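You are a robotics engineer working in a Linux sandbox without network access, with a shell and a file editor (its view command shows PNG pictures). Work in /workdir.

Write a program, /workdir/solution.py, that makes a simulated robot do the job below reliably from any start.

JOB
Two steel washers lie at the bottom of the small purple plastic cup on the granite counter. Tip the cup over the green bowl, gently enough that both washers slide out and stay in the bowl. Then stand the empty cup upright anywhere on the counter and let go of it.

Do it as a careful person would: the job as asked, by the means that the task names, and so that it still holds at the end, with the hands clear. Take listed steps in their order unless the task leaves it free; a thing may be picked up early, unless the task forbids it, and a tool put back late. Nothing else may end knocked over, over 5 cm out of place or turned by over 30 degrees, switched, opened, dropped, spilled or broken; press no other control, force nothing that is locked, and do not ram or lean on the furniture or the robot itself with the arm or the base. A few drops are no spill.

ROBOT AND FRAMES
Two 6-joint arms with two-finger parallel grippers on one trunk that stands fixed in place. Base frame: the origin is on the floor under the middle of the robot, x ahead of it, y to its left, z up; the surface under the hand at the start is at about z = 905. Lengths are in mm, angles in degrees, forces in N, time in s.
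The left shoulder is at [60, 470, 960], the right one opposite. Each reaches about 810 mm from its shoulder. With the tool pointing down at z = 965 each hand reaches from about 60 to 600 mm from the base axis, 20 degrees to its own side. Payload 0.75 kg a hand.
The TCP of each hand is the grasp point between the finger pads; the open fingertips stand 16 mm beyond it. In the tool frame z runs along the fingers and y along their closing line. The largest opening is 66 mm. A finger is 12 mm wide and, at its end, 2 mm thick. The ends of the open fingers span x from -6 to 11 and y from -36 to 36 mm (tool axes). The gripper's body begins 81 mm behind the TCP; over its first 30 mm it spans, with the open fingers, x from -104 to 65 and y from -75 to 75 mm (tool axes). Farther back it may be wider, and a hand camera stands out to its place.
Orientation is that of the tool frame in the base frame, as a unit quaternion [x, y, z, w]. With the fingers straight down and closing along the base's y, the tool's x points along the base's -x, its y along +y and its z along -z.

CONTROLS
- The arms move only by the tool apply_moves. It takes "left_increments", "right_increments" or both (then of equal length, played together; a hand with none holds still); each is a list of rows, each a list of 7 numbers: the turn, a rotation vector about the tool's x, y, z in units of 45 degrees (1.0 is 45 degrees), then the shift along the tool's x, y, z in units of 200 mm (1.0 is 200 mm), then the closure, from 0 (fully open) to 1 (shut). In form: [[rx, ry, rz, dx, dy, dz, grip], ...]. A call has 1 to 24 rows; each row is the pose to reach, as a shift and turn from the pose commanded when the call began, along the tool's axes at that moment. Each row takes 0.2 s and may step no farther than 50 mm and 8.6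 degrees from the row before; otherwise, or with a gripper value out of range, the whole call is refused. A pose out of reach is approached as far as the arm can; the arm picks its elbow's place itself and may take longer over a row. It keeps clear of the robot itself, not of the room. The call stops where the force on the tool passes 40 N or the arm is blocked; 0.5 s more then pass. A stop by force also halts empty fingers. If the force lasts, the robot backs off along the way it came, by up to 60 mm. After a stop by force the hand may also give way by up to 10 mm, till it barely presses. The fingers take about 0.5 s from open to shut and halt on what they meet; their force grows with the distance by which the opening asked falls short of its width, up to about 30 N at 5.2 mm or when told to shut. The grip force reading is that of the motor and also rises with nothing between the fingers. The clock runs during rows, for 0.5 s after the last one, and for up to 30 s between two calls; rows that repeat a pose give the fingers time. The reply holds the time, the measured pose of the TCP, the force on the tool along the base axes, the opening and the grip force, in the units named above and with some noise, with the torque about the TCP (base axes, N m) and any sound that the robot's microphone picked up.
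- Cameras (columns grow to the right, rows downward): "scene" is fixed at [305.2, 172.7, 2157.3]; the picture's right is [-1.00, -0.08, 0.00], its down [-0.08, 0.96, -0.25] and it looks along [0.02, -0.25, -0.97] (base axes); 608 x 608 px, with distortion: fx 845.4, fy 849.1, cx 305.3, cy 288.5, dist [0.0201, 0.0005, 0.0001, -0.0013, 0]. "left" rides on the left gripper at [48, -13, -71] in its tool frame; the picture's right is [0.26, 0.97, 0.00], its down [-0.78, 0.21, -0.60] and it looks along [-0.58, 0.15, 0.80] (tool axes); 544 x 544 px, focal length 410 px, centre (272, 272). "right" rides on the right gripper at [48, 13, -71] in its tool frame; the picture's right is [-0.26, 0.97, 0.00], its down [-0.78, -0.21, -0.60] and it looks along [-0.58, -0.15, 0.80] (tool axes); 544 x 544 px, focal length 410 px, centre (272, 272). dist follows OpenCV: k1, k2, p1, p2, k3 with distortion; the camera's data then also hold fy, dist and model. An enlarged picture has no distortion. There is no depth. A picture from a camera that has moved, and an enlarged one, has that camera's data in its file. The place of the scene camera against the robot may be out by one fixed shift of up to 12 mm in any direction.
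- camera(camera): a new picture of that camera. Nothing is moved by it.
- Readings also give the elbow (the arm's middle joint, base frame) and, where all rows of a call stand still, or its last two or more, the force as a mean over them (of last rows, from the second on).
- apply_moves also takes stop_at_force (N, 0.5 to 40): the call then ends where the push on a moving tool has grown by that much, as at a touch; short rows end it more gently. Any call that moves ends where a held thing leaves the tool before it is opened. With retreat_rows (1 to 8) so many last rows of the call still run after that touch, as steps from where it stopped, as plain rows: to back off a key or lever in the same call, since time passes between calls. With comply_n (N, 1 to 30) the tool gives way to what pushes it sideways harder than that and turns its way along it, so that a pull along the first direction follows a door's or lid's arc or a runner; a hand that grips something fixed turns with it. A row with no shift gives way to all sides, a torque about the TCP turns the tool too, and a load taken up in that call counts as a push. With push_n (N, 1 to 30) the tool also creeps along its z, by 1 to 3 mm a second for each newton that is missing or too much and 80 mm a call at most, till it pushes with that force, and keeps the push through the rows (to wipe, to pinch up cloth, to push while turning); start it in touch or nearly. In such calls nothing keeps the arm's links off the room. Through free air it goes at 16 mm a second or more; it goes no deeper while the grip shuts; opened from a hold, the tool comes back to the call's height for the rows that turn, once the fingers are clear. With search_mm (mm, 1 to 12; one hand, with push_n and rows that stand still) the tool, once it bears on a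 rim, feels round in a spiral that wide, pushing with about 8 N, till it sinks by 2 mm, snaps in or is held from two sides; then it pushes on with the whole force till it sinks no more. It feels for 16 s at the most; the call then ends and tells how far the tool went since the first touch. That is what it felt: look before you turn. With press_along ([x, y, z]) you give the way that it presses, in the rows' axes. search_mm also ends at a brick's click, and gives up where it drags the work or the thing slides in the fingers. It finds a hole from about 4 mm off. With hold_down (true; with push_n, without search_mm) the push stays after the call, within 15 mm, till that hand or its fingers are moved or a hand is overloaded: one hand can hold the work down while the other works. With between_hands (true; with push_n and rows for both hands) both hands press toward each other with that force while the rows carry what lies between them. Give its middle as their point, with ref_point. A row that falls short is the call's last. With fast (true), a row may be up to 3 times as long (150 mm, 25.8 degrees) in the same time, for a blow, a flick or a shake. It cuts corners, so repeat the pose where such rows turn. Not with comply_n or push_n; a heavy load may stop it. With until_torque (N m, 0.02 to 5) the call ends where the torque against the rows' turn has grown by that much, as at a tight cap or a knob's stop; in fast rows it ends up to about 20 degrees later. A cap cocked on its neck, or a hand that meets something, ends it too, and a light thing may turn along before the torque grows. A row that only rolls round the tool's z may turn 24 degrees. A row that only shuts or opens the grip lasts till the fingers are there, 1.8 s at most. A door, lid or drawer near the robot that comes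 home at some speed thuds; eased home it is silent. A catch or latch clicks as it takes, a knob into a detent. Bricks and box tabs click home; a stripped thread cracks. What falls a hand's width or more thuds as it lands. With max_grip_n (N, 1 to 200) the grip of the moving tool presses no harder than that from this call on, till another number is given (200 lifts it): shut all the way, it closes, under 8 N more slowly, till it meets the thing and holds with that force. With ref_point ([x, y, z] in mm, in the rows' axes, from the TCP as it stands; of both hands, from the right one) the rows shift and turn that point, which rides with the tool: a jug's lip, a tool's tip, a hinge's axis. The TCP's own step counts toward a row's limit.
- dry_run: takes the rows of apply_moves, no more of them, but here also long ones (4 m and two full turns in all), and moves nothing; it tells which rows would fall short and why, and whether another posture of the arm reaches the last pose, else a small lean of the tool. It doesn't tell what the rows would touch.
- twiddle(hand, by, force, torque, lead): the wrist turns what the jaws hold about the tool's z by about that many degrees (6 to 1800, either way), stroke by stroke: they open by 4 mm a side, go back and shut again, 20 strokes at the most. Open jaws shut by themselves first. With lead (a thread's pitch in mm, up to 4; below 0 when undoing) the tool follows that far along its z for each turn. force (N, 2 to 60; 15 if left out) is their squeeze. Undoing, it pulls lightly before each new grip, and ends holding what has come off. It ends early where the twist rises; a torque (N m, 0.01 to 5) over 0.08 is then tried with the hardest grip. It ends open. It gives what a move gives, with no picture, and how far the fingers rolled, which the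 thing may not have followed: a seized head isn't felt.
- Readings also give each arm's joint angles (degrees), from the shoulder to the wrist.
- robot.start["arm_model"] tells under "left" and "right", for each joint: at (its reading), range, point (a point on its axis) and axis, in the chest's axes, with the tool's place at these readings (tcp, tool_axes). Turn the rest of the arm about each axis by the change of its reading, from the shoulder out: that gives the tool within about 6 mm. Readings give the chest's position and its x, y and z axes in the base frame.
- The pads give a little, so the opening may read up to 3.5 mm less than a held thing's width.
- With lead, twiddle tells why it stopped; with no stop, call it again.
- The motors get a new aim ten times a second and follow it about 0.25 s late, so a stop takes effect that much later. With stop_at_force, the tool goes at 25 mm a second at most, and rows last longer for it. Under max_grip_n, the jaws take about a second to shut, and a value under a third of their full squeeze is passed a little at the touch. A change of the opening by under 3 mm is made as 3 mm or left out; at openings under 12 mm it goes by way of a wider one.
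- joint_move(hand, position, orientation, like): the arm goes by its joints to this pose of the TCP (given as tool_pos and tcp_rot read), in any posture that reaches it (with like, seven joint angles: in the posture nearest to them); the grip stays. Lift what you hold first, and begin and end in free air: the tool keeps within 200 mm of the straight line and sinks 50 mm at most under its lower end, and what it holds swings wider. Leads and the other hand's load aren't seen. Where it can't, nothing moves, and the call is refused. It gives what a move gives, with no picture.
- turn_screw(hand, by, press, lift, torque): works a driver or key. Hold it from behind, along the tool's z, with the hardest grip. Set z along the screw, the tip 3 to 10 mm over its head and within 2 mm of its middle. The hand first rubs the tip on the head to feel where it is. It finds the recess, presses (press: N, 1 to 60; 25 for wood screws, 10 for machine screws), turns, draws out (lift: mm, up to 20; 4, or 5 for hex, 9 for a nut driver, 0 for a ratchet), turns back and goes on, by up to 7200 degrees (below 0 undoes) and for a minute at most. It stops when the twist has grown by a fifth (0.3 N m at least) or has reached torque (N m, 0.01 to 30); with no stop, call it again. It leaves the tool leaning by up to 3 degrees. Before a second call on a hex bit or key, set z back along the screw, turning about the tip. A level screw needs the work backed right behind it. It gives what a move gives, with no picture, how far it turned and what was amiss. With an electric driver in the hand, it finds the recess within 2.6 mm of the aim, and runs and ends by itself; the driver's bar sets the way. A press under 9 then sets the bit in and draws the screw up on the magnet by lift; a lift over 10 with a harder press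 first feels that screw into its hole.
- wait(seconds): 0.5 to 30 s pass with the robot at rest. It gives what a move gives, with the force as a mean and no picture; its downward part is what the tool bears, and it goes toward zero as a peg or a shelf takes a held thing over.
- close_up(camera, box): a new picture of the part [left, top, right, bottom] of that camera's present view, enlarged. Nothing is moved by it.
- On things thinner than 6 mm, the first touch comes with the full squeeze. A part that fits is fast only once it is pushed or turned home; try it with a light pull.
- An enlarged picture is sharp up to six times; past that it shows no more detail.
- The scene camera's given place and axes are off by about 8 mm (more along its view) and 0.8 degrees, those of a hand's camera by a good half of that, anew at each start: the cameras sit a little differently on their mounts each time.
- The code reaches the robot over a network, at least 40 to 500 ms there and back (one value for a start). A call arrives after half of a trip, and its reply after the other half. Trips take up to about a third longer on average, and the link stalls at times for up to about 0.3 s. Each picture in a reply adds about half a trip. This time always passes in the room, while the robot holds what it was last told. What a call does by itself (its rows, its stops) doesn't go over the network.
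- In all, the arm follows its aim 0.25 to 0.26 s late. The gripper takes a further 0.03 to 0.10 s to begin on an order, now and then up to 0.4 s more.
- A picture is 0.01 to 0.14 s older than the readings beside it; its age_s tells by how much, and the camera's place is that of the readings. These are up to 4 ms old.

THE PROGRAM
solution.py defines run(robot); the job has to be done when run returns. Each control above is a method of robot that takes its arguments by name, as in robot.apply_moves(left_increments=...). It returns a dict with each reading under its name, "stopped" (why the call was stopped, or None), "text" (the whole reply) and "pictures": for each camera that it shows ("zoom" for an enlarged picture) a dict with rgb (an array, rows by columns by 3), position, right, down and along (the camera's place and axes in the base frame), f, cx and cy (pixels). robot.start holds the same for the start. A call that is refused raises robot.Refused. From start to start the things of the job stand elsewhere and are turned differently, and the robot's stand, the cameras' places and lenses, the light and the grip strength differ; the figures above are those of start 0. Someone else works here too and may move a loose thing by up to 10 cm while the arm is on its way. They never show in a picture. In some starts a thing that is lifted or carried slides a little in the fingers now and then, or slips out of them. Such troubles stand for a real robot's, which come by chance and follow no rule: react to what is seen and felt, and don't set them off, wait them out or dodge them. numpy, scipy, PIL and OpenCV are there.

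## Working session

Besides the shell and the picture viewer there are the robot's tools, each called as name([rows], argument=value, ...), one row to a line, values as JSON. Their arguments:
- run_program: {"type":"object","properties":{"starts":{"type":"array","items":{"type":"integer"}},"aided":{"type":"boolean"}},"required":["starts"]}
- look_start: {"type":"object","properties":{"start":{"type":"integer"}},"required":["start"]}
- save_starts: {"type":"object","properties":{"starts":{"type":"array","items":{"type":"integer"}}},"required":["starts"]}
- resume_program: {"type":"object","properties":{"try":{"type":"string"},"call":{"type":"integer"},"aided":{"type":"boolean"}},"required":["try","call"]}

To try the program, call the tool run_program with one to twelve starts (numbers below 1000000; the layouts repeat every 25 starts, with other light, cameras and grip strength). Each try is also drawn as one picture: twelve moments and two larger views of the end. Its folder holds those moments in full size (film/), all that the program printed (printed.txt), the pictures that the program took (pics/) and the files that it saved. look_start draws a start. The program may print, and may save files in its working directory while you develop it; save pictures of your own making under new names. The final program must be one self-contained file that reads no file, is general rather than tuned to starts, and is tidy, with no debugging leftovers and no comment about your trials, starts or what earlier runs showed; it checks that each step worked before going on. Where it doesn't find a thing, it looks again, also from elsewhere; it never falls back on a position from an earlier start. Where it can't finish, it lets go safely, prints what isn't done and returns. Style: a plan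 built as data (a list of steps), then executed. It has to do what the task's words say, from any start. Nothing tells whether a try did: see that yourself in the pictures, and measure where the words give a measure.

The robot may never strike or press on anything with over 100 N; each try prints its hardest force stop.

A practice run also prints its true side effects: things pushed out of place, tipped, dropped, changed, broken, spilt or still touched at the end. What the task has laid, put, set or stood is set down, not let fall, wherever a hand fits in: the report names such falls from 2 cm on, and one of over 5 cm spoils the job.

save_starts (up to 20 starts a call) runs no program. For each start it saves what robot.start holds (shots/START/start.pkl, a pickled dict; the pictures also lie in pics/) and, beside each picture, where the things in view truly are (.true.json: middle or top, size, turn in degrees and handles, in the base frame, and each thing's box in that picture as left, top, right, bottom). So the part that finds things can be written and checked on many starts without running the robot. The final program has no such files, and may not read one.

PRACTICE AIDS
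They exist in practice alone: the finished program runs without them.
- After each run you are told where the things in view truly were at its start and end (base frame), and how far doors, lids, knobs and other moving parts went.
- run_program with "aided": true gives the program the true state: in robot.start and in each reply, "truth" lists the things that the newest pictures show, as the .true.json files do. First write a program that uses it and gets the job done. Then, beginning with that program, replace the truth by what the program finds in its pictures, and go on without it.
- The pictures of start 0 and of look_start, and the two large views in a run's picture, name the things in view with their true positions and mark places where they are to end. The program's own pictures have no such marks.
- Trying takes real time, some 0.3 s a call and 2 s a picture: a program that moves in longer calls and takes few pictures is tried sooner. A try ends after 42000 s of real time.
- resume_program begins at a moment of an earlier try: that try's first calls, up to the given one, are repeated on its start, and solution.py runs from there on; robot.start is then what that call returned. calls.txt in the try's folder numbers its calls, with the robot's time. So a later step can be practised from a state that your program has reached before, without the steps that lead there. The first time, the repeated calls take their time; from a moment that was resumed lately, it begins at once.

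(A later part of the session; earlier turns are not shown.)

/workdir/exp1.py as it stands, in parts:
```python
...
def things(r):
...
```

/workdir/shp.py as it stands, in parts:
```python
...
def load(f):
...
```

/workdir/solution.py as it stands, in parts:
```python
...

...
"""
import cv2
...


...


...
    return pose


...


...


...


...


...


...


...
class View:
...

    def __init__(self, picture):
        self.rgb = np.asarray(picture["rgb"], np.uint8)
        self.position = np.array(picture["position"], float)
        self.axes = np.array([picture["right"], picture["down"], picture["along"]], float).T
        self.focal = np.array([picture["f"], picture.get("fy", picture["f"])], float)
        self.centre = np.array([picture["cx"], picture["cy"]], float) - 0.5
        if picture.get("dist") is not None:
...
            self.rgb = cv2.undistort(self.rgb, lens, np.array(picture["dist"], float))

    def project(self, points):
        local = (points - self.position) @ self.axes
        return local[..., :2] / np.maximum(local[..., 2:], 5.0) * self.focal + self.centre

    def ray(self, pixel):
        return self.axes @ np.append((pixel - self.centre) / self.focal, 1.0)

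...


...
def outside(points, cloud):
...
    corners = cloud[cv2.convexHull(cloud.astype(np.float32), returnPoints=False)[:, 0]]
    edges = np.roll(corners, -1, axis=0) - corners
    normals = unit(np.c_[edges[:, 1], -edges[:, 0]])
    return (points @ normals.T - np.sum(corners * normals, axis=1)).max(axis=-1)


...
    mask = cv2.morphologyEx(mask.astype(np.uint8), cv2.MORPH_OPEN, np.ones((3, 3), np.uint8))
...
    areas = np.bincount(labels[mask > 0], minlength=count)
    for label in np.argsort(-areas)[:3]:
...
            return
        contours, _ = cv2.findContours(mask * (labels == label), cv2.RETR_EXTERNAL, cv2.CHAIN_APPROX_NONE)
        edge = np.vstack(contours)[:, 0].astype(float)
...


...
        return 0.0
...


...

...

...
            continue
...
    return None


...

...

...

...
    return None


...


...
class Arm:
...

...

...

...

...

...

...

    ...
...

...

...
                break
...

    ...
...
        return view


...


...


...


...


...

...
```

View /workdir/pics/a.png

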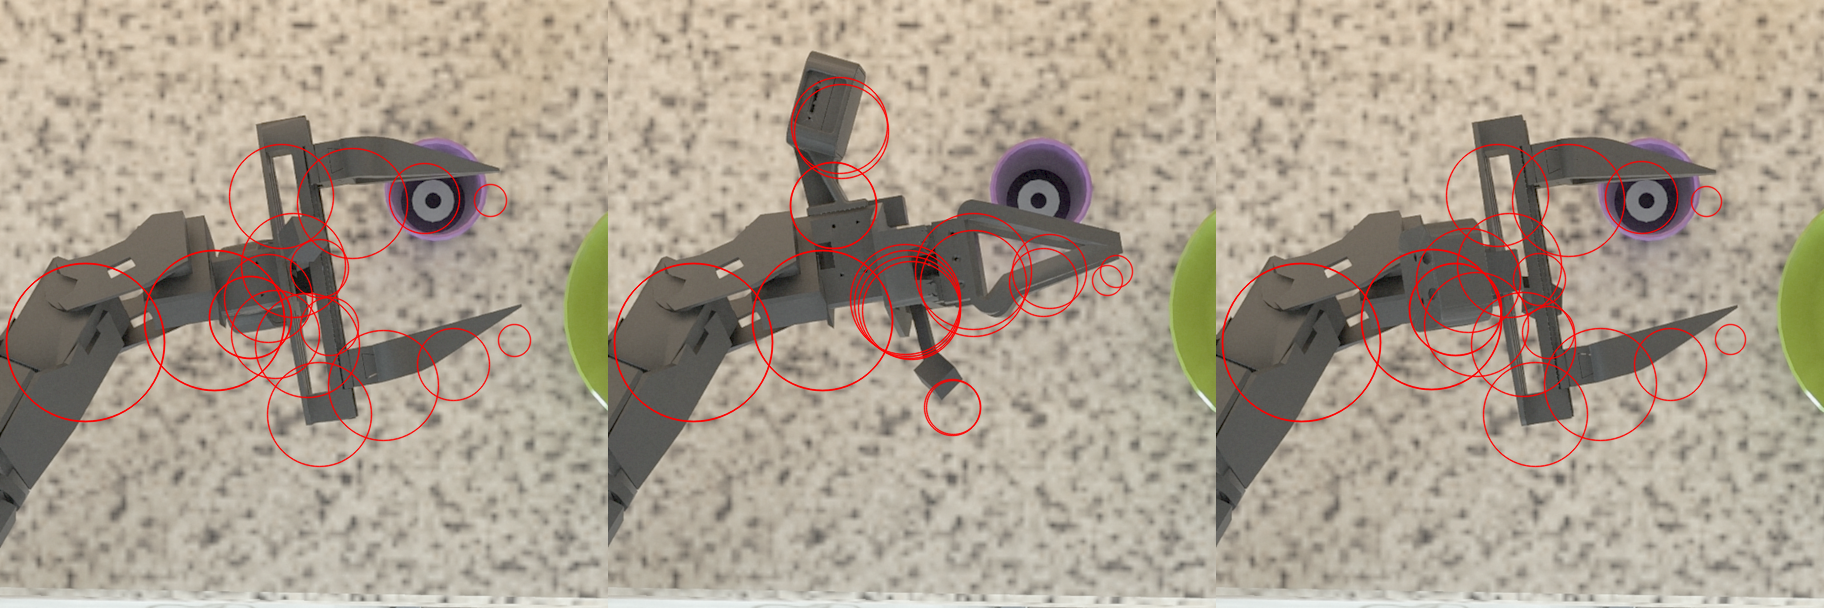

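```bash
cd /workdir && cat > main.py <<'E'
"""Tip the washers from the purple cup into the green bowl, then stand the cup on the counter.

The cup is taken from the side with the hand camera on top, where it looks into the cup.
Half a roll of the wrist then turns the cup's mouth down, low over the middle of the bowl.
Lengths are in mm, angles in degrees. A pose is a 4 x 4 matrix, a path an array of poses.
The pose of the cup or the bowl has its origin in the foot and its z along the axis.
"""
import cv2
import numpy as np
from scipy.ndimage import map_coordinates
from scipy.optimize import least_squares
from scipy.spatial.transform import Rotation

UP = np.array([0.0, 0.0, 1.0])
COUNTER_Z = 914.0

# The things, as rings of (height, radius).
CUP_HEIGHT = 85.0
CUP = np.array([(0.0, 21.0), (CUP_HEIGHT, 27.5)])
BOWL = np.array([(6.0, 33.0), (60.0, 74.5)])

# The hand in its tool frame, one half of it: a finger's outline, and spheres (x, y, z, radius).
FINGER = np.array([(-14.6, 36.2, -24), (-1.9, 33, 16), (7.8, 33, 16), (7.8, 34.8, 16), (13.4, 44.2, -9)])
HALF_HAND = np.array([
    (3, 35, 10, 8), (0, 40, -20, 16), (15, 43, -52, 16), (-16, 43, -52, 16),
    (8, 62, -90, 18), (-12, 62, -90, 18), (15, 25, -92, 18), (-22, 25, -92, 18),
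    (54, 14, -84, 13), (-97, 12, -103, 12), (-106, 12, -116, 12), (-72, 10, -120, 20),
    (0, 0, -130, 38), (0, 0, -200, 40)], float)
HAND = np.vstack([HALF_HAND, HALF_HAND * [1, -1, 1, 1]])

GRIP_HEIGHT = 58.0
GRIP_FORCE = 12.0
GRIP_PITCHES = (33.0, 41.0)
PAD = np.array([2.0, 0.0, 1.0])
HEADING_OFFSETS = np.array([12, 20, 30, 42, 55, 70, -12, -20, -30, -42, -55, -70])
APPROACH = ((55.0, 95.0), (54.0, 40.0), (24.0, 16.0), (0.0, 0.0))   # behind and above the grip
POUR_TILT = 125.0
MARGIN = 15.0


class Trouble(Exception):
    """A step did not work."""


# ---------------------------------------------------------------- geometry

def unit(v):
    return v / np.linalg.norm(v, axis=-1, keepdims=True)


def turn(axis, degrees):
    vector = np.multiply.outer(np.radians(degrees), np.eye(3)["xyz".index(axis)])
    return Rotation.from_rotvec(vector).as_matrix()


def swing(a, b):
    """The smallest turn that takes direction a to direction b."""
    a, b = unit(a), unit(b)
    return Rotation.from_quat([*np.cross(a, b), 1 + a @ b]).as_matrix()


def make_pose(position, axes=np.eye(3)):
    shape = np.broadcast_shapes(np.shape(position)[:-1], np.shape(axes)[:-2])
    pose = np.tile(np.eye(4), shape + (1, 1))
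    pose[..., :3, :3], pose[..., :3, 3] = axes, position
    return pose


def shifted(pose, shift):
    return make_pose(pose[..., :3, 3] + shift, pose[..., :3, :3])


def carried(pose, points):
    """Points given in a pose's frame, in the outer frame."""
    return points @ np.swapaxes(pose[..., :3, :3], -1, -2) + pose[..., None, :3, 3]


def tilt(pose):
    return np.degrees(np.arccos(np.clip(pose[..., 2, 2], -1, 1)))


def mouth(cup):
    return cup[..., :3, 3] + CUP_HEIGHT * cup[..., :3, 2]


def aim(heading, pitch, roll=180.0):
    """Tool axes for fingers that point to a heading and down by pitch; roll 180 has the camera on top."""
    return turn("z", heading) @ turn("y", pitch) @ turn("x", roll) @ turn("y", 90.0)


def bearing(vector):
    return np.degrees(np.arctan2(vector[..., 1], vector[..., 0]))


def line(start, end, mm=15.0, degrees=4.0):
    """A straight path in steps of at most that size, without its start."""
    shift = end[:3, 3] - start[:3, 3]
    twist = Rotation.from_matrix(end[:3, :3] @ start[:3, :3].T).as_rotvec()
    count = int(max(np.linalg.norm(shift) / mm, np.degrees(np.linalg.norm(twist)) / degrees)) + 1
    part = np.arange(1, count + 1)[:, None] / count
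    return make_pose(start[:3, 3] + part * shift, Rotation.from_rotvec(part * twist).as_matrix() @ start[:3, :3])


def rings(shape, count=48):
    angles = np.linspace(0, 2 * np.pi, count, endpoint=False)
    return np.vstack([np.c_[r * np.cos(angles), r * np.sin(angles), np.full(count, h)] for h, r in shape])


def hand_with(held):
    """The spheres of the hand and of the cup that it holds."""
    points = carried(held, rings(np.linspace(*CUP, 4), 12))
    return np.vstack([HAND, np.c_[points, np.ones(len(points))]])


def lift_needed(path, spheres, floor, things):
    """How far each pose must rise to keep its margin over the counter and the (shape, pose) things."""
    centres, radii = carried(path, spheres[:, :3]), spheres[:, 3] + MARGIN
    lowest = np.broadcast_to(radii, centres.shape[:-1])
    for shape, pose in things:
        distance = np.linalg.norm(centres[..., :2] - pose[:2, 3], axis=-1)
        for height, radius in np.linspace(*shape, 7):
            room = radii ** 2 - (distance - radius) ** 2
            lowest = np.maximum(lowest, np.where(room > 0, height + np.sqrt(np.abs(room)), 0))
    return (floor + lowest - centres[..., 2]).max(axis=-1)


def ramped(lift, slope):
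    """The lowest heights above these that change by at most slope a step."""
    steps = np.arange(len(lift))
    return (lift - slope * np.abs(steps - steps[:, None])).max(axis=1)


# ---------------------------------------------------------------- vision

class View:
    """A picture without distortion, and its camera."""

    def __init__(self, picture):
        self.rgb = np.asarray(picture["rgb"], np.uint8)
        self.position = np.array(picture["position"], float)
        self.axes = np.array([picture["right"], picture["down"], picture["along"]], float).T
        self.focal = np.array([picture["f"], picture.get("fy", picture["f"])], float)
        self.centre = np.array([picture["cx"], picture["cy"]], float) - 0.5
        if picture.get("dist") is not None:
            lens = np.vstack([np.c_[np.diag(self.focal), self.centre], UP])
            self.rgb = cv2.undistort(self.rgb, lens, np.array(picture["dist"], float))

    def project(self, points):
        local = (points - self.position) @ self.axes
        return local[..., :2] / np.maximum(local[..., 2:], 5.0) * self.focal + self.centre

    def ray(self, pixel):
        return self.axes @ np.append((pixel - self.centre) / self.focal, 1.0)

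    def channels(self):
        return cv2.split(cv2.GaussianBlur(self.rgb.astype(np.float32), (0, 0), 1.0))


def purple(view):
    r, g, b = view.channels()
    level = np.maximum(r, b) + 15
    return (b - g > 0.13 * level) & (r - g > 0.08 * level) & (b > 0.75 * r)


def green(view):
    r, g, b = view.channels()
    return (g - b > 0.3 * (g + 15)) & (g > 0.99 * r) & (r > b)


def outside(points, cloud):
    """How far each pixel lies outside the convex hull of a cloud of pixels."""
    corners = cloud[cv2.convexHull(cloud.astype(np.float32), returnPoints=False)[:, 0]]
    edges = np.roll(corners, -1, axis=0) - corners
    normals = unit(np.c_[edges[:, 1], -edges[:, 0]])
    return (points @ normals.T - np.sum(corners * normals, axis=1)).max(axis=-1)


def outlines(mask):
    """The outer edge pixels of the largest patches of a mask, without those on the picture's border."""
    mask = cv2.morphologyEx(mask.astype(np.uint8), cv2.MORPH_OPEN, np.ones((3, 3), np.uint8))
    count, labels = cv2.connectedComponents(cv2.dilate(mask, np.ones((7, 7), np.uint8)))
    areas = np.bincount(labels[mask > 0], minlength=count)
    for label in np.argsort(-areas)[:3]:
        if areas[label] < 120:
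            return
        contours, _ = cv2.findContours(mask * (labels == label), cv2.RETR_EXTERNAL, cv2.CHAIN_APPROX_NONE)
        edge = np.vstack(contours)[:, 0].astype(float)
        inner = np.all((edge > 3) & (edge < np.array(mask.shape[::-1]) - 4), axis=1)
        edge = edge[inner & (outside(edge, edge) > -2.0)]
        if len(edge) > 30:
            yield edge[::1 + len(edge) // 250]


def support(edge, cloud):
    """The share of a model's outline along which edge pixels lie; none if many lie beyond it."""
    slack = 1.2 + 0.008 * np.ptp(cloud, axis=0).min()
    distance = outside(edge, cloud)
    if np.mean(distance > 3 * slack) > 0.15:
        return 0.0
    spokes = edge[np.abs(distance) < slack] - (cloud.min(axis=0) + cloud.max(axis=0)) / 2
    return len(np.unique(bearing(spokes) // 10)) / 36


def find_level(view, mask, shape, floor):
    """The pose of an upright thing with its foot at a known height, even if partly hidden; or None."""
    model, middle = rings(shape), shape[:, 0].mean()

    def cloud(place):
        return view.project(model + [*place, floor])

    for edge in outlines(mask):
        ray = view.ray(edge.mean(axis=0))
        if ray[2] > -0.1:
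            continue
        guess = (view.position + ray * (floor + middle - view.position[2]) / ray[2])[:2]
        grid = guess + np.mgrid[-8:9, -8:9].reshape(2, -1).T * shape[-1, 1] / 10
        distances = np.array([outside(edge, cloud(place)) for place in grid])
        start = grid[np.abs(np.clip(distances, -5, 15)).sum(axis=1).argmin()]
        place = least_squares(lambda p: outside(edge, cloud(p)), start, loss="cauchy").x
        if support(edge, cloud(place)) > 0.45:
            return make_pose([*place, floor])
    return None


def find_near_cup(view, expected):
    """The cup's full pose from its outline in a hand camera's picture; or None."""
    model = rings(CUP)

    def pose(values):
        axes = expected[:3, :3] @ Rotation.from_rotvec([*values[3:], 0], degrees=True).as_matrix()
        return make_pose(values[:3] - CUP_HEIGHT * axes[:, 2], axes)

    def cloud(values):
        return view.project(carried(pose(values), model))

    for edge in outlines(purple(view)):
        start = np.r_[mouth(expected), 0, 0]
        depth = (start[:3] - view.position) @ view.axes[:, 2]
        across = depth * (view.ray(edge.mean(axis=0)) - view.ray(cloud(start).mean(axis=0)))
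        fits = [least_squares(lambda v: np.r_[outside(edge, cloud(v)), 0.1 * v[3:]], guess,
                              loss="cauchy", f_scale=1.5, max_nfev=60)
                for guess in (start, start + np.r_[across, 0, 0])]
        best = min(fits, key=lambda fit: fit.cost).x
        if support(edge, cloud(best)) > 0.5:
            return pose(best)
    return None


def mount_error(view, tool):
    """How far a hand camera sits from its given place (tool axes), from where it sees the open fingers."""
    shade = np.clip(view.rgb.astype(np.float32).mean(axis=2), 55, 110)
    error = np.zeros(3)
    for step, reach, blur, gap in ((1.5, 10, 4.0, 6.0), (0.4, 5, 1.5, 2.5)):
        image = cv2.GaussianBlur(shade, (0, 0), blur)
        span = slice(-reach, reach + 1)
        grid = error + step * np.mgrid[span, span, span].reshape(3, -1).T
        contrast = np.zeros(len(grid))
        for side in (-1, 1):
            for corner, count in ((0, 24), (1, 10), (3, 16)):
                points = np.linspace(FINGER[corner], FINGER[corner + 1], count) * [1, side, 1]
                pixels = view.project(carried(tool, points - grid[:, None]))
                normal = side * unit(pixels[:, -1:] - pixels[:, :1])[..., ::-1] * [1, -1]
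                for sign in (1, -1):
                    columns, rows = np.moveaxis(pixels + sign * gap * normal, -1, 0)
                    contrast += sign * map_coordinates(image, [rows, columns], order=1, mode="nearest").sum(axis=1)
        error = grid[contrast.argmax()]
    return error


# ---------------------------------------------------------------- arms

class Arm:
    """One arm: its kinematics, its readings and its moves."""

    def __init__(self, robot, side):
        self.robot, self.side = robot, side
        model = robot.start["arm_model"][side]
        points = np.array(model["point"])
        links = points[[3, 5]] - points[[1, 3]]
        slopes = bearing(links[:, [0, 2]])
        self.shoulder = points[1] + robot.start["chest position"]
        self.upper, self.fore = np.linalg.norm(links, axis=1)
        self.hand = np.linalg.norm(model["tcp"] - points[5])
        self.zeros = model["at"][1] + slopes[0], model["at"][3] - slopes[0] + slopes[1]
        self.sense = model["axis"][0][2]
        self.limits = np.delete(np.array(model["range"]), 2, axis=0)
        self.closure = 0.0
        self.mount = None
        self.read(robot.start)
        self.home = self.goal = self.pose
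        self.trim = np.zeros(3)

    def joints(self, path):
        """The six joint angles for each pose, and how far the arm is from full stretch."""
        wrist = path[:, :3, 3] - self.hand * path[:, :3, 2] - self.shoulder
        span = np.linalg.norm(wrist, axis=1)
        rise = np.degrees(np.arcsin(wrist[:, 2] / span))

        def corner(near, far):
            return np.degrees(np.arccos(np.clip((near ** 2 + span ** 2 - far ** 2) / (2 * near * span), -1, 1)))

        upper, fore = rise + corner(self.upper, self.fore), rise - corner(self.fore, self.upper)
        local = turn("y", fore) @ turn("z", -bearing(wrist)) @ path[:, :3, :3] @ turn("y", -90.0)
        angles = np.c_[self.sense * bearing(wrist), self.zeros[0] - upper, self.zeros[1] + upper - fore,
                       self.sense * np.degrees(np.arctan2(local[:, 1, 0], -local[:, 2, 0])),
                       np.degrees(np.arccos(np.clip(local[:, 0, 0], -1, 1))),
                       self.sense * np.degrees(np.arctan2(local[:, 0, 1], local[:, 0, 2]))]
        return angles, self.upper + self.fore - span

    def joint_path(self, end):
        """The path on which all joints turn evenly from here to a pose."""
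        first, last = self.joints(np.array([self.goal, end]))[0]
        count = int(max(np.linalg.norm(last - first) / 6, np.abs(last - first)[:3].max() / 3)) + 2
        angles = np.linspace(first, last, count)[1:]
        waist = turn("z", self.sense * angles[:, 0])
        upper = waist @ turn("y", angles[:, 1] - self.zeros[0])
        fore = upper @ turn("y", angles[:, 2] - self.zeros[1])
        axes = fore @ turn("x", self.sense * angles[:, 3]) @ aim(0.0, angles[:, 4], self.sense * angles[:, 5])
        wrist = self.shoulder + self.upper * upper[:, :, 0] + self.fore * fore[:, :, 0]
        return make_pose(wrist + self.hand * axes[:, :, 2], axes)

    def strain(self, path):
        """A cost for coming near full stretch, a straight wrist or a joint's end; infinite beyond."""
        angles, slack = self.joints(path)
        room = np.minimum(angles - self.limits[:, 0], self.limits[:, 1] - angles).min()
        slack, bend = slack.min(), angles[:, 4].min()
        if slack < 8 or bend < 14 or room < 6 or np.abs(np.diff(angles, axis=0)).max(initial=0) > 60:
            return np.inf
        return np.sum(np.maximum(0, [(70 - slack) / 30, (40 - bend) / 12, (30 - room) / 14]) ** 2)

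    def headings(self, place):
        return bearing(place - self.shoulder) + HEADING_OFFSETS

    def read(self, reply):
        axes = Rotation.from_quat(reply[self.side + "_tcp_rot"]).as_matrix()
        self.pose = make_pose(reply[self.side + "_tool_pos"], axes)
        self.width = reply[self.side + "_gripper_width"]
        self.force = np.array(reply.get(self.side + "_mean force", reply[self.side + "_contact_force"]))

    def follow(self, path, **options):
        """Move along a path; a stop on the way is trouble."""
        path = np.concatenate([line(a, b, 40.0, 8.0) for a, b in zip([self.goal, *path], path)])
        for first in range(0, len(path), 24):
            part = path[first:first + 24]
            steps = np.linalg.inv(self.goal) @ part
            turns = Rotation.from_matrix(steps[:, :3, :3]).as_rotvec(degrees=True)
            rows = np.c_[turns / 45, steps[:, :3, 3] / 200, np.full(len(part), self.closure)]
            reply = self.robot.apply_moves(**{self.side + "_increments": rows.tolist()}, **options)
            self.read(reply)
            self.goal = self.pose if reply["stopped"] else part[-1]
            if reply["stopped"]:
                raise Trouble(f"the {self.side} arm was stopped: {reply['stopped']}")

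    def go(self, target, mm=15.0):
        """Go straight to a pose, then make up for what the soft joints fall short."""
        self.follow(line(self.goal, target, mm))
        for _ in range(2):
            short = target[:3, 3] - self.pose[:3, 3]
            if not 1.5 < np.linalg.norm(short) < 25:
                break
            self.goal = shifted(target, -short)
            self.follow([target])

    def grip(self, closure):
        self.closure = closure
        self.follow([self.goal] * 5, max_grip_n=GRIP_FORCE)

    def look(self):
        view = View(self.robot.camera(camera=self.side)["pictures"][self.side])
        if self.mount is None:
            self.mount = mount_error(view, self.pose)
        view.position += self.pose[:3, :3] @ self.mount
        return view


# ---------------------------------------------------------------- motion planning

def approach_path(cup, heading, pitch):
    """The stations from the first look at the cup down to the grip."""
    lean = swing(UP, cup[:3, 2])
    axes, ahead = lean @ aim(heading, pitch), lean @ turn("z", heading)[:, 0]
    grip = cup[:3, 3] + GRIP_HEIGHT * cup[:3, 2] - axes @ PAD
    return make_pose([grip - behind * ahead + above * cup[:3, 2] for behind, above in APPROACH], axes)


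def grip_choices(arm, cup, bowl):
    """The (cost, heading, pitch, grip pose) of the ways in which an arm can take the cup."""
    for pitch in GRIP_PITCHES:
        for heading in arm.headings(cup[:3, 3]):
            path = approach_path(cup, heading, pitch)
            cost = arm.strain(path) + (pitch - GRIP_PITCHES[0]) / 4
            if np.isfinite(cost):
                wide = [(BOWL + [0, extra], bowl) for extra in (0, 15)]
                if lift_needed(path, HAND, cup[2, 3], wide).max() <= 0:
                    yield cost, heading, pitch, path[-1]


def carry_path(start, end, held, bowl):
    """Up from start, across with the cup clear of the counter and the bowl, and down to end."""
    across = np.concatenate([[start], line(start, end, 14.0, 3.0)])
    lift = lift_needed(across, hand_with(held), bowl[2, 3] + 5, [(BOWL, bowl), (BOWL + [0, 15], bowl)])
    across = shifted(across, np.outer(ramped(np.maximum(lift, 0), 14.0), UP))
    return np.concatenate([line(start, across[0], 8.0), across[1:], line(across[-1], end, 8.0)])


def tipping_path(arm, held, bowl, heading):
    """From upright to mouth down, with the mouth as low over the bowl's middle as the hand allows."""
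    pitch = np.degrees(np.arctan2(-held[2, 2], held[0, 2]))
    upright = make_pose(bowl[:3, 3] + 140 * UP, aim(heading, pitch))
    way = np.sign(arm.sense * arm.joints(upright[None])[0][0, 5])
    rolls = way * np.r_[np.arange(180, 80, -6.0), np.arange(78, 0, -3.0)]
    pitches = np.linspace(pitch, min(pitch, 180 - pitch - POUR_TILT), 10)
    axes = np.concatenate([aim(heading, pitch, rolls), aim(heading, pitches, 0.0)])
    target = bowl[:3, 3] - 8.0 * turn("z", heading)[:, 0]
    path = make_pose(target - axes @ mouth(held), axes)
    lift = lift_needed(path, hand_with(held), bowl[2, 3], [(BOWL, bowl)])
    lift[0] = max(lift[0], CUP_HEIGHT + BOWL[-1, 0] + MARGIN)
    return shifted(path, np.outer(ramped(lift, 6.0), UP))


def pour_choice(arm, start, held, bowl):
    """The (cost, carry path, tipping path) of the best way to pour for an arm that holds the cup."""
    best = (np.inf, None, None)
    for heading in arm.headings(bowl[:3, 3]):
        tipping = tipping_path(arm, held, bowl, heading)
        if arm.strain(np.concatenate([line(start, tipping[0]), tipping])) < best[0]:
            carry = carry_path(start, tipping[0], held, bowl)
            cost = arm.strain(np.concatenate([carry, tipping])) + arm.strain(tipping) + 0.02 * len(carry)
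            if cost < best[0]:
                best = (cost, carry, tipping)
    return best
E
cat > shim.py <<'E'


# ---- practice shim
import pickle as _pk
_run = run
class _Spy:
    def __init__(s, robot):
        s._r, s.start, s.Refused, s.log = robot, robot.start, robot.Refused, []
        s.log.append(("start", {}, robot.start))
    def __getattr__(s, name):
        f = getattr(s._r, name)
        def call(**kw):
            r = f(**kw)
            s.log.append((name, kw, r))
            tr = [(t["name"][:6], t.get("centre"), t.get("tilt")) for t in r.get("truth", []) if t["name"][:3] in ("toy", "cer", "was", "sec", "ste")]
            side = "left" if "left_increments" in kw else "right"
            if name == "apply_moves":
                extra = [l for l in r["text"].split("\n") if not l.startswith(("left", "right", "chest", "clock"))]
                print(f"  #{len(s.log)-1} t{r['clock']} {side[0]} n{len(kw[side+'_increments'])} p{r[side+'_tool_pos']} F{r.get(side+'_mean force', r[side+'_contact_force'])} w{r[side+'_gripper_width']} g{r[side+'_gripper_force']}", r["stopped"] or "", extra or "", tr or "")
            else:
                print(f"  #{len(s.log)-1} {name} {kw.get('camera','')}", tr or "")
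            return r
        return call
def run(robot):
    np.set_printoptions(precision=1, suppress=True, linewidth=200)
    spy = _Spy(robot)
    try:
        _run(spy)
    finally:
        _pk.dump(spy.log, open("log.pkl", "wb"))
E
cat > exp2.py <<'E'

def choose(arms, cup, bowl):
    best = (np.inf,)
    for arm in arms:
        for cost, heading, pitch, grip in sorted(grip_choices(arm, cup, bowl), key=lambda c: c[0]):
            if cost < best[0]:
                cost += pour_choice(arm, grip, np.linalg.inv(grip) @ cup, bowl)[0]
                if cost < best[0]:
                    best = (cost, arm, heading, pitch)
    return best

def run(robot):
    arms = [Arm(robot, s) for s in ("left", "right")]
    v = View(robot.start["pictures"]["scene"])
    cup0 = cup = find_level(v, purple(v), CUP, COUNTER_Z); bowl = find_level(v, green(v), BOWL, COUNTER_Z)
    cost, arm, heading, pitch = choose(arms, cup, bowl)
    print(cost, arm.side, heading, pitch, cup[:3,3], bowl[:3,3])
    arm.follow(arm.joint_path(approach_path(cup, heading, pitch)[0]))
    for k in (1, 2, 3, 3):
        cup = find_near_cup(arm.look(), cup)
        print("cup", mouth(cup), cup[:3,2]*57.3, arm.mount)
        if k <= 2: axis = cup[:3,2]
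        cup = make_pose(mouth(cup) - 85*axis, swing(UP, axis))
        arm.go(approach_path(cup, heading, pitch)[k], 10)
    arm.grip(1.0)
    grip = arm.goal
    c = find_near_cup(arm.look(), cup); print("closed", mouth(c), c[:3,2]*57.3)
    bias = cup[:3,3] + GRIP_HEIGHT*(cup[:3,2]-UP) - cup0[:3,3]
    bowl = shifted(bowl, bias); print("bias", bias)
    held = np.linalg.inv(arm.pose) @ c
    def see():
        c = find_near_cup(arm.look(), arm.pose @ held)
        if c is None: print("unseen"); return
        h = np.linalg.inv(arm.pose) @ c
        print("held", mouth(h), h[:3,2]*57.3, "centre", c[:3,3]+42.5*c[:3,2], "tilt", tilt(c).round(1))
    cost, carry, tipping = pour_choice(arm, arm.goal, held, bowl)
    arm.follow(carry); see(); robot.camera(camera="scene")
    n = int(np.argmax(tilt(tipping @ held) > 80))
    arm.follow(tipping[:n]); see(); robot.camera(camera="scene")
    for i in range(n, len(tipping), 5):
        arm.follow(tipping[i:i+5]); see()
    robot.camera(camera="scene")
    arm.follow(tipping[::-2]); see()
    arm.follow(carry_path(arm.goal, shifted(grip, 20*UP), held, bowl)); see()
    for dz in (10, 6, 3, 0, -3, -6):
        arm.follow([shifted(grip, dz*UP)]*3)
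    see()
    arm.grip(0.0)
    back = approach_path(cup, heading, pitch)
    arm.follow(line(arm.goal, back[1], 8)); arm.follow(line(arm.goal, back[0]))
    arm.look()
    u = v.project(bowl[:3,3]-bias+30*UP)
    robot.close_up(camera="scene", box=[int(u[0]-60), int(u[1]-60), int(u[0]+60), int(u[1]+60)])
E
cat main.py exp2.py shim.py > solution.py; cat > t1.py <<'E'
import pickle,time,json
from solution import *
class R: pass
for s in range(40):
    r=R(); r.start=pickle.load(open(f'shots/{s}/start.pkl','rb'))
    T={x['name']:np.array(x.get('centre',0)) for x in json.load(open(f'shots/{s}/pics/000_scene.true.json'))['things']}
    t=time.time()
    arms = [Arm(r, x) for x in ("left", "right")]
    v = View(r.start["pictures"]["scene"])
    cup = find_level(v, purple(v), CUP, COUNTER_Z); bowl = find_level(v, green(v), BOWL, COUNTER_Z)
    if cup is None or bowl is None: print(s,'none',cup is None); continue
    t1=time.time(); b=choose(arms,cup,bowl)
    print(s,(cup[:2,3]-T['toy cup'][:2]).round(),(bowl[:2,3]-T['cereal bowl'][:2]).round(),round(b[0],1),(b[1].side,round(b[2]),b[3]) if len(b)>1 else '',round(t1-t,2),round(time.time()-t1,2))
E
python3 t1.py
```

```text
0 [11.  8.] [15. 10.] 2.0 ('right', 44, 33.0) 0.07 0.3
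1 [-16. -24.] [-18. -23.] 0.3 ('right', -1, 33.0) 0.05 0.15
2 [13.  1.] [13.  3.] 7.8 ('right', 45, 33.0) 0.05 0.28
3 [2. 2.] [3. 4.] 1.9 ('left', 14, 33.0) 0.05 0.14
4 [11.  3.] [5. 8.] inf  0.05 0.24
5 [ 5. -7.] [ 3. -5.] 5.5 ('left', -80, 33.0) 0.05 0.15
6 [-23.  -2.] [-26.  -9.] 0.4 ('right', 21, 33.0) 0.05 0.29
7 [-6. -6.] [-5. -5.] 0.9 ('right', 20, 33.0) 0.05 0.23
8 [ -0. -27.] [  1. -26.] 0.5 ('left', -73, 33.0) 0.05 0.11
9 [23.  6.] [28.  9.] 0.3 ('left', -67, 33.0) 0.05 0.08
10 [-7. -7.] [-9. -5.] 7.3 ('right', 37, 33.0) 0.05 0.22
11 [-13.   5.] [-16.   8.] 0.3 ('right', 8, 33.0) 0.05 0.23
12 [5. 7.] [ 3. 13.] 1.9 ('right', 40, 33.0) 0.05 0.3
13 [17.  3.] [15.  2.] 0.5 ('left', -107, 33.0) 0.05 0.11
14 [-10.  -3.] [-12.  -2.] 4.1 ('right', -21, 33.0) 0.05 0.19
15 [  3. -10.] [  4. -12.] inf  0.05 0.19
16 [ 3. -4.] [2. 3.] 0.4 ('right', 21, 33.0) 0.05 0.3
17 [ 1. -7.] [ 1. -1.] inf  0.05 0.04
18 [ 4. 14.] [ 1. 25.] 0.5 ('left', -76, 33.0) 0.05 0.1
19 [  7. -26.] [  5. -21.] 2.2 ('left', -78, 33.0) 0.05 0.15
20 [-19.   1.] [-21.   5.] 0.5 ('right', 8, 33.0) 0.06 0.24
21 [11. 16.] [8. 7.] 1.3 ('left', -80, 33.0) 0.05 0.07
22 [-10. -22.] [-11. -20.] 0.5 ('left', -102, 33.0) 0.05 0.12
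23 [ -3. -11.] [ -5. -13.] 0.4 ('right', 3, 33.0) 0.05 0.22
24 [1. 8.] [2. 9.] 0.4 ('right', 28, 33.0) 0.05 0.28
25 [ -1. -17.] [ -2. -12.] 0.6 ('right', 34, 33.0) 0.05 0.26
26 [ 7. 10.] [ 6. 11.] 0.3 ('right', 0, 33.0) 0.05 0.18
27 [-0. -8.] [-0. -9.] 5.0 ('right', 37, 33.0) 0.05 0.29
28 [-8.  2.] [-9.  3.] 1.3 ('left', 14, 33.0) 0.05 0.11
29 [-6. -1.] [-7.  1.] inf  0.05 0.23
30 [10. -9.] [ 10. -10.] 6.8 ('left', -80, 33.0) 0.05 0.16
31 [10. 26.] [13. 29.] 0.5 ('right', 32, 33.0) 0.05 0.27
32 [-3.  5.] [-2.  7.] 1.8 ('right', 20, 33.0) 0.05 0.23
33 [11. -6.] [ 7. -0.] 0.6 ('left', 27, 33.0) 0.05 0.11
34 [15.  1.] [13. -0.] 0.4 ('left', -68, 33.0) 0.05 0.08
35 [ 7. -1.] [3. 1.] 11.0 ('right', 37, 33.0) 0.05 0.21
36 [17.  7.] [16.  9.] 0.4 ('right', 6, 33.0) 0.05 0.22
37 [5. 4.] [4. 5.] 1.8 ('right', 40, 33.0) 0.05 0.29
38 [20. 14.] [18.  6.] 0.5 ('left', 20, 33.0) 0.05 0.1
39 [ -2. -12.] [ -3. -11.] 4.1 ('right', -22, 33.0) 0.05 0.18
```

run_program(starts=[8,1], aided=true)

```text
start 8: the program ran to its end; ended at 77 s after 56 calls; force stops 0; side effects: none; picture: runs/005_start8/film.png
truly, at the start (base frame, mm): toy cup middle [450.0, 259.0, 957.0], turned -90.0 degrees; cereal bowl middle [441.0, -1.0, 944.0], turned -102.0 degrees; washer middle [450.0, 259.0, 921.0], turned -90.0 degrees; granite counter top [530.0, -50.0, 914.0], turned -90.0 degrees; toaster cancel button middle [566.0, 749.0, 961.0], slid to -0.0 (shut 0.0, open 3.0)
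truly, at the end (base frame, mm): toy cup middle [449.0, 262.0, 957.0], turned -90.0 degrees; cereal bowl middle [440.0, 11.0, 944.0], turned -104.0 degrees; washer middle [441.0, 5.0, 933.0], turned -126.0 degrees; washer middle [442.0, -3.0, 931.0], turned -128.0 degrees; granite counter top [530.0, -50.0, 914.0], turned -90.0 degrees
truly, parts that move: toaster cancel button slides from 0 (shut) to 3 (open) mm: -0 at the start, -0 to -0 on the way, -0 at the end; narrow cabinet drawer slides from 0 (shut) to 400 (open) mm: 0 at the start, 0 to 0 on the way, 0 at the end
, -4.0, 1001.0], 58), ('cereal', [441.0, -1.0, 944.0], 0)]
  #41 t56.2 l n12 p[444.1, 12.1, 1017.7] F[15.6, -10.4, -2.4] w48.9 g10.4   [('toy cu', [443.0, 14.0, 1005.0], 9), ('cereal', [441.0, -1.0, 944.0], 0)]
  #42 camera left [('toy cu', [442.0, 14.0, 1004.0], 9), ('cereal', [441.0, -1.0, 944.0], 0)]
held [ 26.3   0.3 -16.3] [ 49.9   0.8 -28.1] centre [ 444.2   14.7 1006.3] tilt 6.1
  #43 t61.5 l n21 p[448.5, 265.1, 978.3] F[14.2, -2.9, -4.3] w48.9 g10.2   [('toy cu', [449.0, 260.0, 968.0], 4), ('cereal', [440.0, 11.0, 944.0], 0)]
  #44 camera left [('toy cu', [449.0, 260.0, 968.0], 4), ('cereal', [440.0, 11.0, 944.0], 0)]
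held [ 25.3   0.1 -18.1] [ 47.6   1.4 -31.8] centre [449.2 266.4 966.9] tilt 2.2
  #45 t63.2 l n3 p[447.3, 264.8, 976.7] F[8.53, -0.83, 1.92] w48.9 g10.5   [('toy cu', [448.0, 260.0, 967.0], 3), ('cereal', [440.0, 11.0, 944.0], 0)]
  #46 t64.5 l n3 p[447.5, 265.5, 975.5] F[5.3, -0.18, 4.08] w48.9 g10.6   [('toy cu', [449.0, 260.0, 965.0], 3), ('cereal', [440.0, 11.0, 944.0], 0)]
  #47 t65.8 l n3 p[447.9, 265.5, 974.9] F[3.23, 0.64, 5.5] w48.9 g10.2   [('toy cu', [449.0, 260.0, 965.0], 3), ('cereal', [440.0, 11.0, 944.0], 0)]
  #48 t67.2 l n3 p[447.3, 265.2, 972.2] F[2.46, 0.7, 6.07] w48.9 g10.2   [('toy cu', [448.0, 260.0, 962.0], 3), ('cereal', [440.0, 11.0, 944.0], 0)]
  #49 t68.5 l n3 p[447.2, 265.2, 969.8] F[2.4, 0.71, 6.01] w48.9 g10.1   [('toy cu', [448.0, 260.0, 960.0], 3), ('cereal', [440.0, 11.0, 944.0], 0)]
  #50 t69.8 l n3 p[447.5, 265.2, 967.5] F[2.01, 1.0, 6.89] w48.9 g9.8   [('toy cu', [449.0, 260.0, 958.0], 3), ('cereal', [440.0, 11.0, 944.0], 0)]
  #51 camera left [('toy cu', [449.0, 260.0, 958.0], 3), ('cereal', [440.0, 11.0, 944.0], 0)]
held [ 25.5   0.4 -17.8] [ 48.1   1.9 -31.1] centre [448.7 266.6 956.2] tilt 4.4
  #52 t71.9 l n5 p[447.5, 265.3, 966.2] F[0.03, 0.12, 4.81] w65.9 g0.0   [('toy cu', [449.0, 262.0, 957.0], 0), ('cereal', [440.0, 11.0, 944.0], 0)]
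  #53 t74.4 l n9 p[431.5, 315.8, 998.7] F[6.1, -1.6, -7.0] w65.9 g0.1   [('toy cu', [449.0, 262.0, 957.0], 0), ('cereal', [440.0, 11.0, 944.0], 0)]
  #54 t75.9 l n4 p[428.9, 316.4, 1051.5] F[0.5, -0.7, -9.2] w65.9 g0.0   [('toy cu', [449.0, 262.0, 957.0], 0), ('cereal', [440.0, 11.0, 944.0], 0)]
  #55 camera left [('toy cu', [449.0, 262.0, 957.0], 0), ('cereal', [440.0, 11.0, 944.0], 0)]
  #56 close_up scene [('toy cu', [449.0, 262.0, 957.0], 0), ('cereal', [440.0, 11.0, 944.0], 0), ('washer', [441.0, 5.0, 933.0], 180), ('washer', [442.0, -3.0, 931.0], 180)]

start 1: the program ran to its end; ended at 68 s after 58 calls; force stops 0; side effects: none; picture: runs/005_start1/film.png
truly, at the start (base frame, mm): toy cup middle [500.0, -74.0, 957.0], turned -90.0 degrees; cereal bowl middle [539.0, -238.0, 944.0], turned -95.0 degrees; washer middle [500.0, -74.0, 921.0], turned -90.0 degrees; granite counter top [580.0, -50.0, 914.0], turned -90.0 degrees
truly, at the end (base frame, mm): toy cup middle [501.0, -75.0, 957.0], turned -90.0 degrees; cereal bowl middle [539.0, -238.0, 944.0], turned -95.0 degrees; washer middle [552.0, -246.0, 933.0], turned 17.0 degrees; washer middle [552.0, -253.0, 931.0], turned 152.0 degrees; granite counter top [580.0, -50.0, 914.0], turned -90.0 degrees
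truly, parts that move: garbage disposal switch turns from -24 (shut) to 24 (open) degrees: -24 at the start, -24 to -24 on the way, -24 at the end
 -238.0, 944.0], 0)]
  #43 t50.7 r n12 p[522.4, -228.0, 1023.8] F[5.6, 5.8, -7.3] w49.0 g9.6   [('toy cu', [529.0, -233.0, 1014.0], 5), ('cereal', [539.0, -238.0, 944.0], 0)]
  #44 camera right [('toy cu', [529.0, -233.0, 1014.0], 5), ('cereal', [539.0, -238.0, 944.0], 0)]
held [ 27.1   0.3 -16.2] [ 47.6   0.2 -31.9] centre [ 523.7 -228.7 1012.8] tilt 1.7
  #45 t54.4 r n15 p[492.5, -72.7, 988.8] F[-9.2, -15.1, 0.0] w49.0 g9.9   [('toy cu', [501.0, -77.0, 979.0], 0), ('cereal', [539.0, -238.0, 944.0], 0)]
  #46 camera right [('toy cu', [501.0, -77.0, 979.0], 0), ('cereal', [539.0, -238.0, 944.0], 0)]
held [ 27.2   0.4 -16.6] [ 47.9   0.5 -31.5] centre [493.4 -72.  978.1] tilt 4.3
  #47 t55.8 r n3 p[494.1, -70.4, 983.8] F[0.05, 1.26, 5.56] w49.0 g9.5   [('toy cu', [502.0, -74.0, 974.0], 1), ('cereal', [539.0, -238.0, 944.0], 0)]
  #48 t57.0 r n3 p[493.8, -70.8, 980.9] F[0.39, 1.87, 5.9] w49.0 g9.7   [('toy cu', [502.0, -74.0, 971.0], 1), ('cereal', [539.0, -238.0, 944.0], 0)]
  #49 t58.2 r n3 p[493.0, -71.1, 977.9] F[0.82, 1.61, 5.87] w49.0 g9.9   [('toy cu', [501.0, -75.0, 968.0], 1), ('cereal', [539.0, -238.0, 944.0], 0)]
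  #50 t59.3 r n3 p[492.5, -71.8, 975.2] F[0.34, 1.68, 5.28] w49.0 g9.8   [('toy cu', [501.0, -75.0, 966.0], 1), ('cereal', [539.0, -238.0, 944.0], 0)]
  #51 t60.5 r n3 p[492.3, -71.6, 972.4] F[0.43, 1.9, 5.74] w49.0 g9.6   [('toy cu', [501.0, -75.0, 963.0], 1), ('cereal', [539.0, -238.0, 944.0], 0)]
  #52 t61.7 r n3 p[492.1, -71.4, 968.4] F[0.6, 1.95, 5.51] w49.0 g9.7   [('toy cu', [501.0, -75.0, 959.0], 1), ('cereal', [539.0, -238.0, 944.0], 0)]
  #53 camera right [('toy cu', [501.0, -75.0, 959.0], 1), ('cereal', [539.0, -238.0, 944.0], 0)]
held [ 27.3   0.7 -16.5] [ 47.7   0.5 -31.7] centre [493.5 -70.9 957.8] tilt 5.0
  #54 t63.6 r n5 p[491.8, -71.6, 965.0] F[-5.82, -9.71, 1.8] w65.9 g0.0   [('toy cu', [501.0, -75.0, 957.0], 0), ('cereal', [539.0, -238.0, 944.0], 0)]
  #55 t65.9 r n9 p[442.1, -71.2, 993.9] F[10.4, 15.8, -3.4] w65.9 g0.0   [('toy cu', [501.0, -75.0, 957.0], 0), ('cereal', [539.0, -238.0, 944.0], 0)]
  #56 t67.3 r n4 p[439.6, -75.2, 1044.3] F[1.4, 1.3, -8.8] w65.9 g0.1   [('toy cu', [501.0, -75.0, 957.0], 0), ('cereal', [539.0, -238.0, 944.0], 0)]
  #57 camera right [('toy cu', [501.0, -75.0, 957.0], 0), ('cereal', [539.0, -238.0, 944.0], 0)]
  #58 close_up scene [('toy cu', [501.0, -75.0, 957.0], 0), ('cereal', [539.0, -238.0, 944.0], 0), ('washer', [552.0, -246.0, 933.0], 180), ('washer', [552.0, -253.0, 931.0], 180)]
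```

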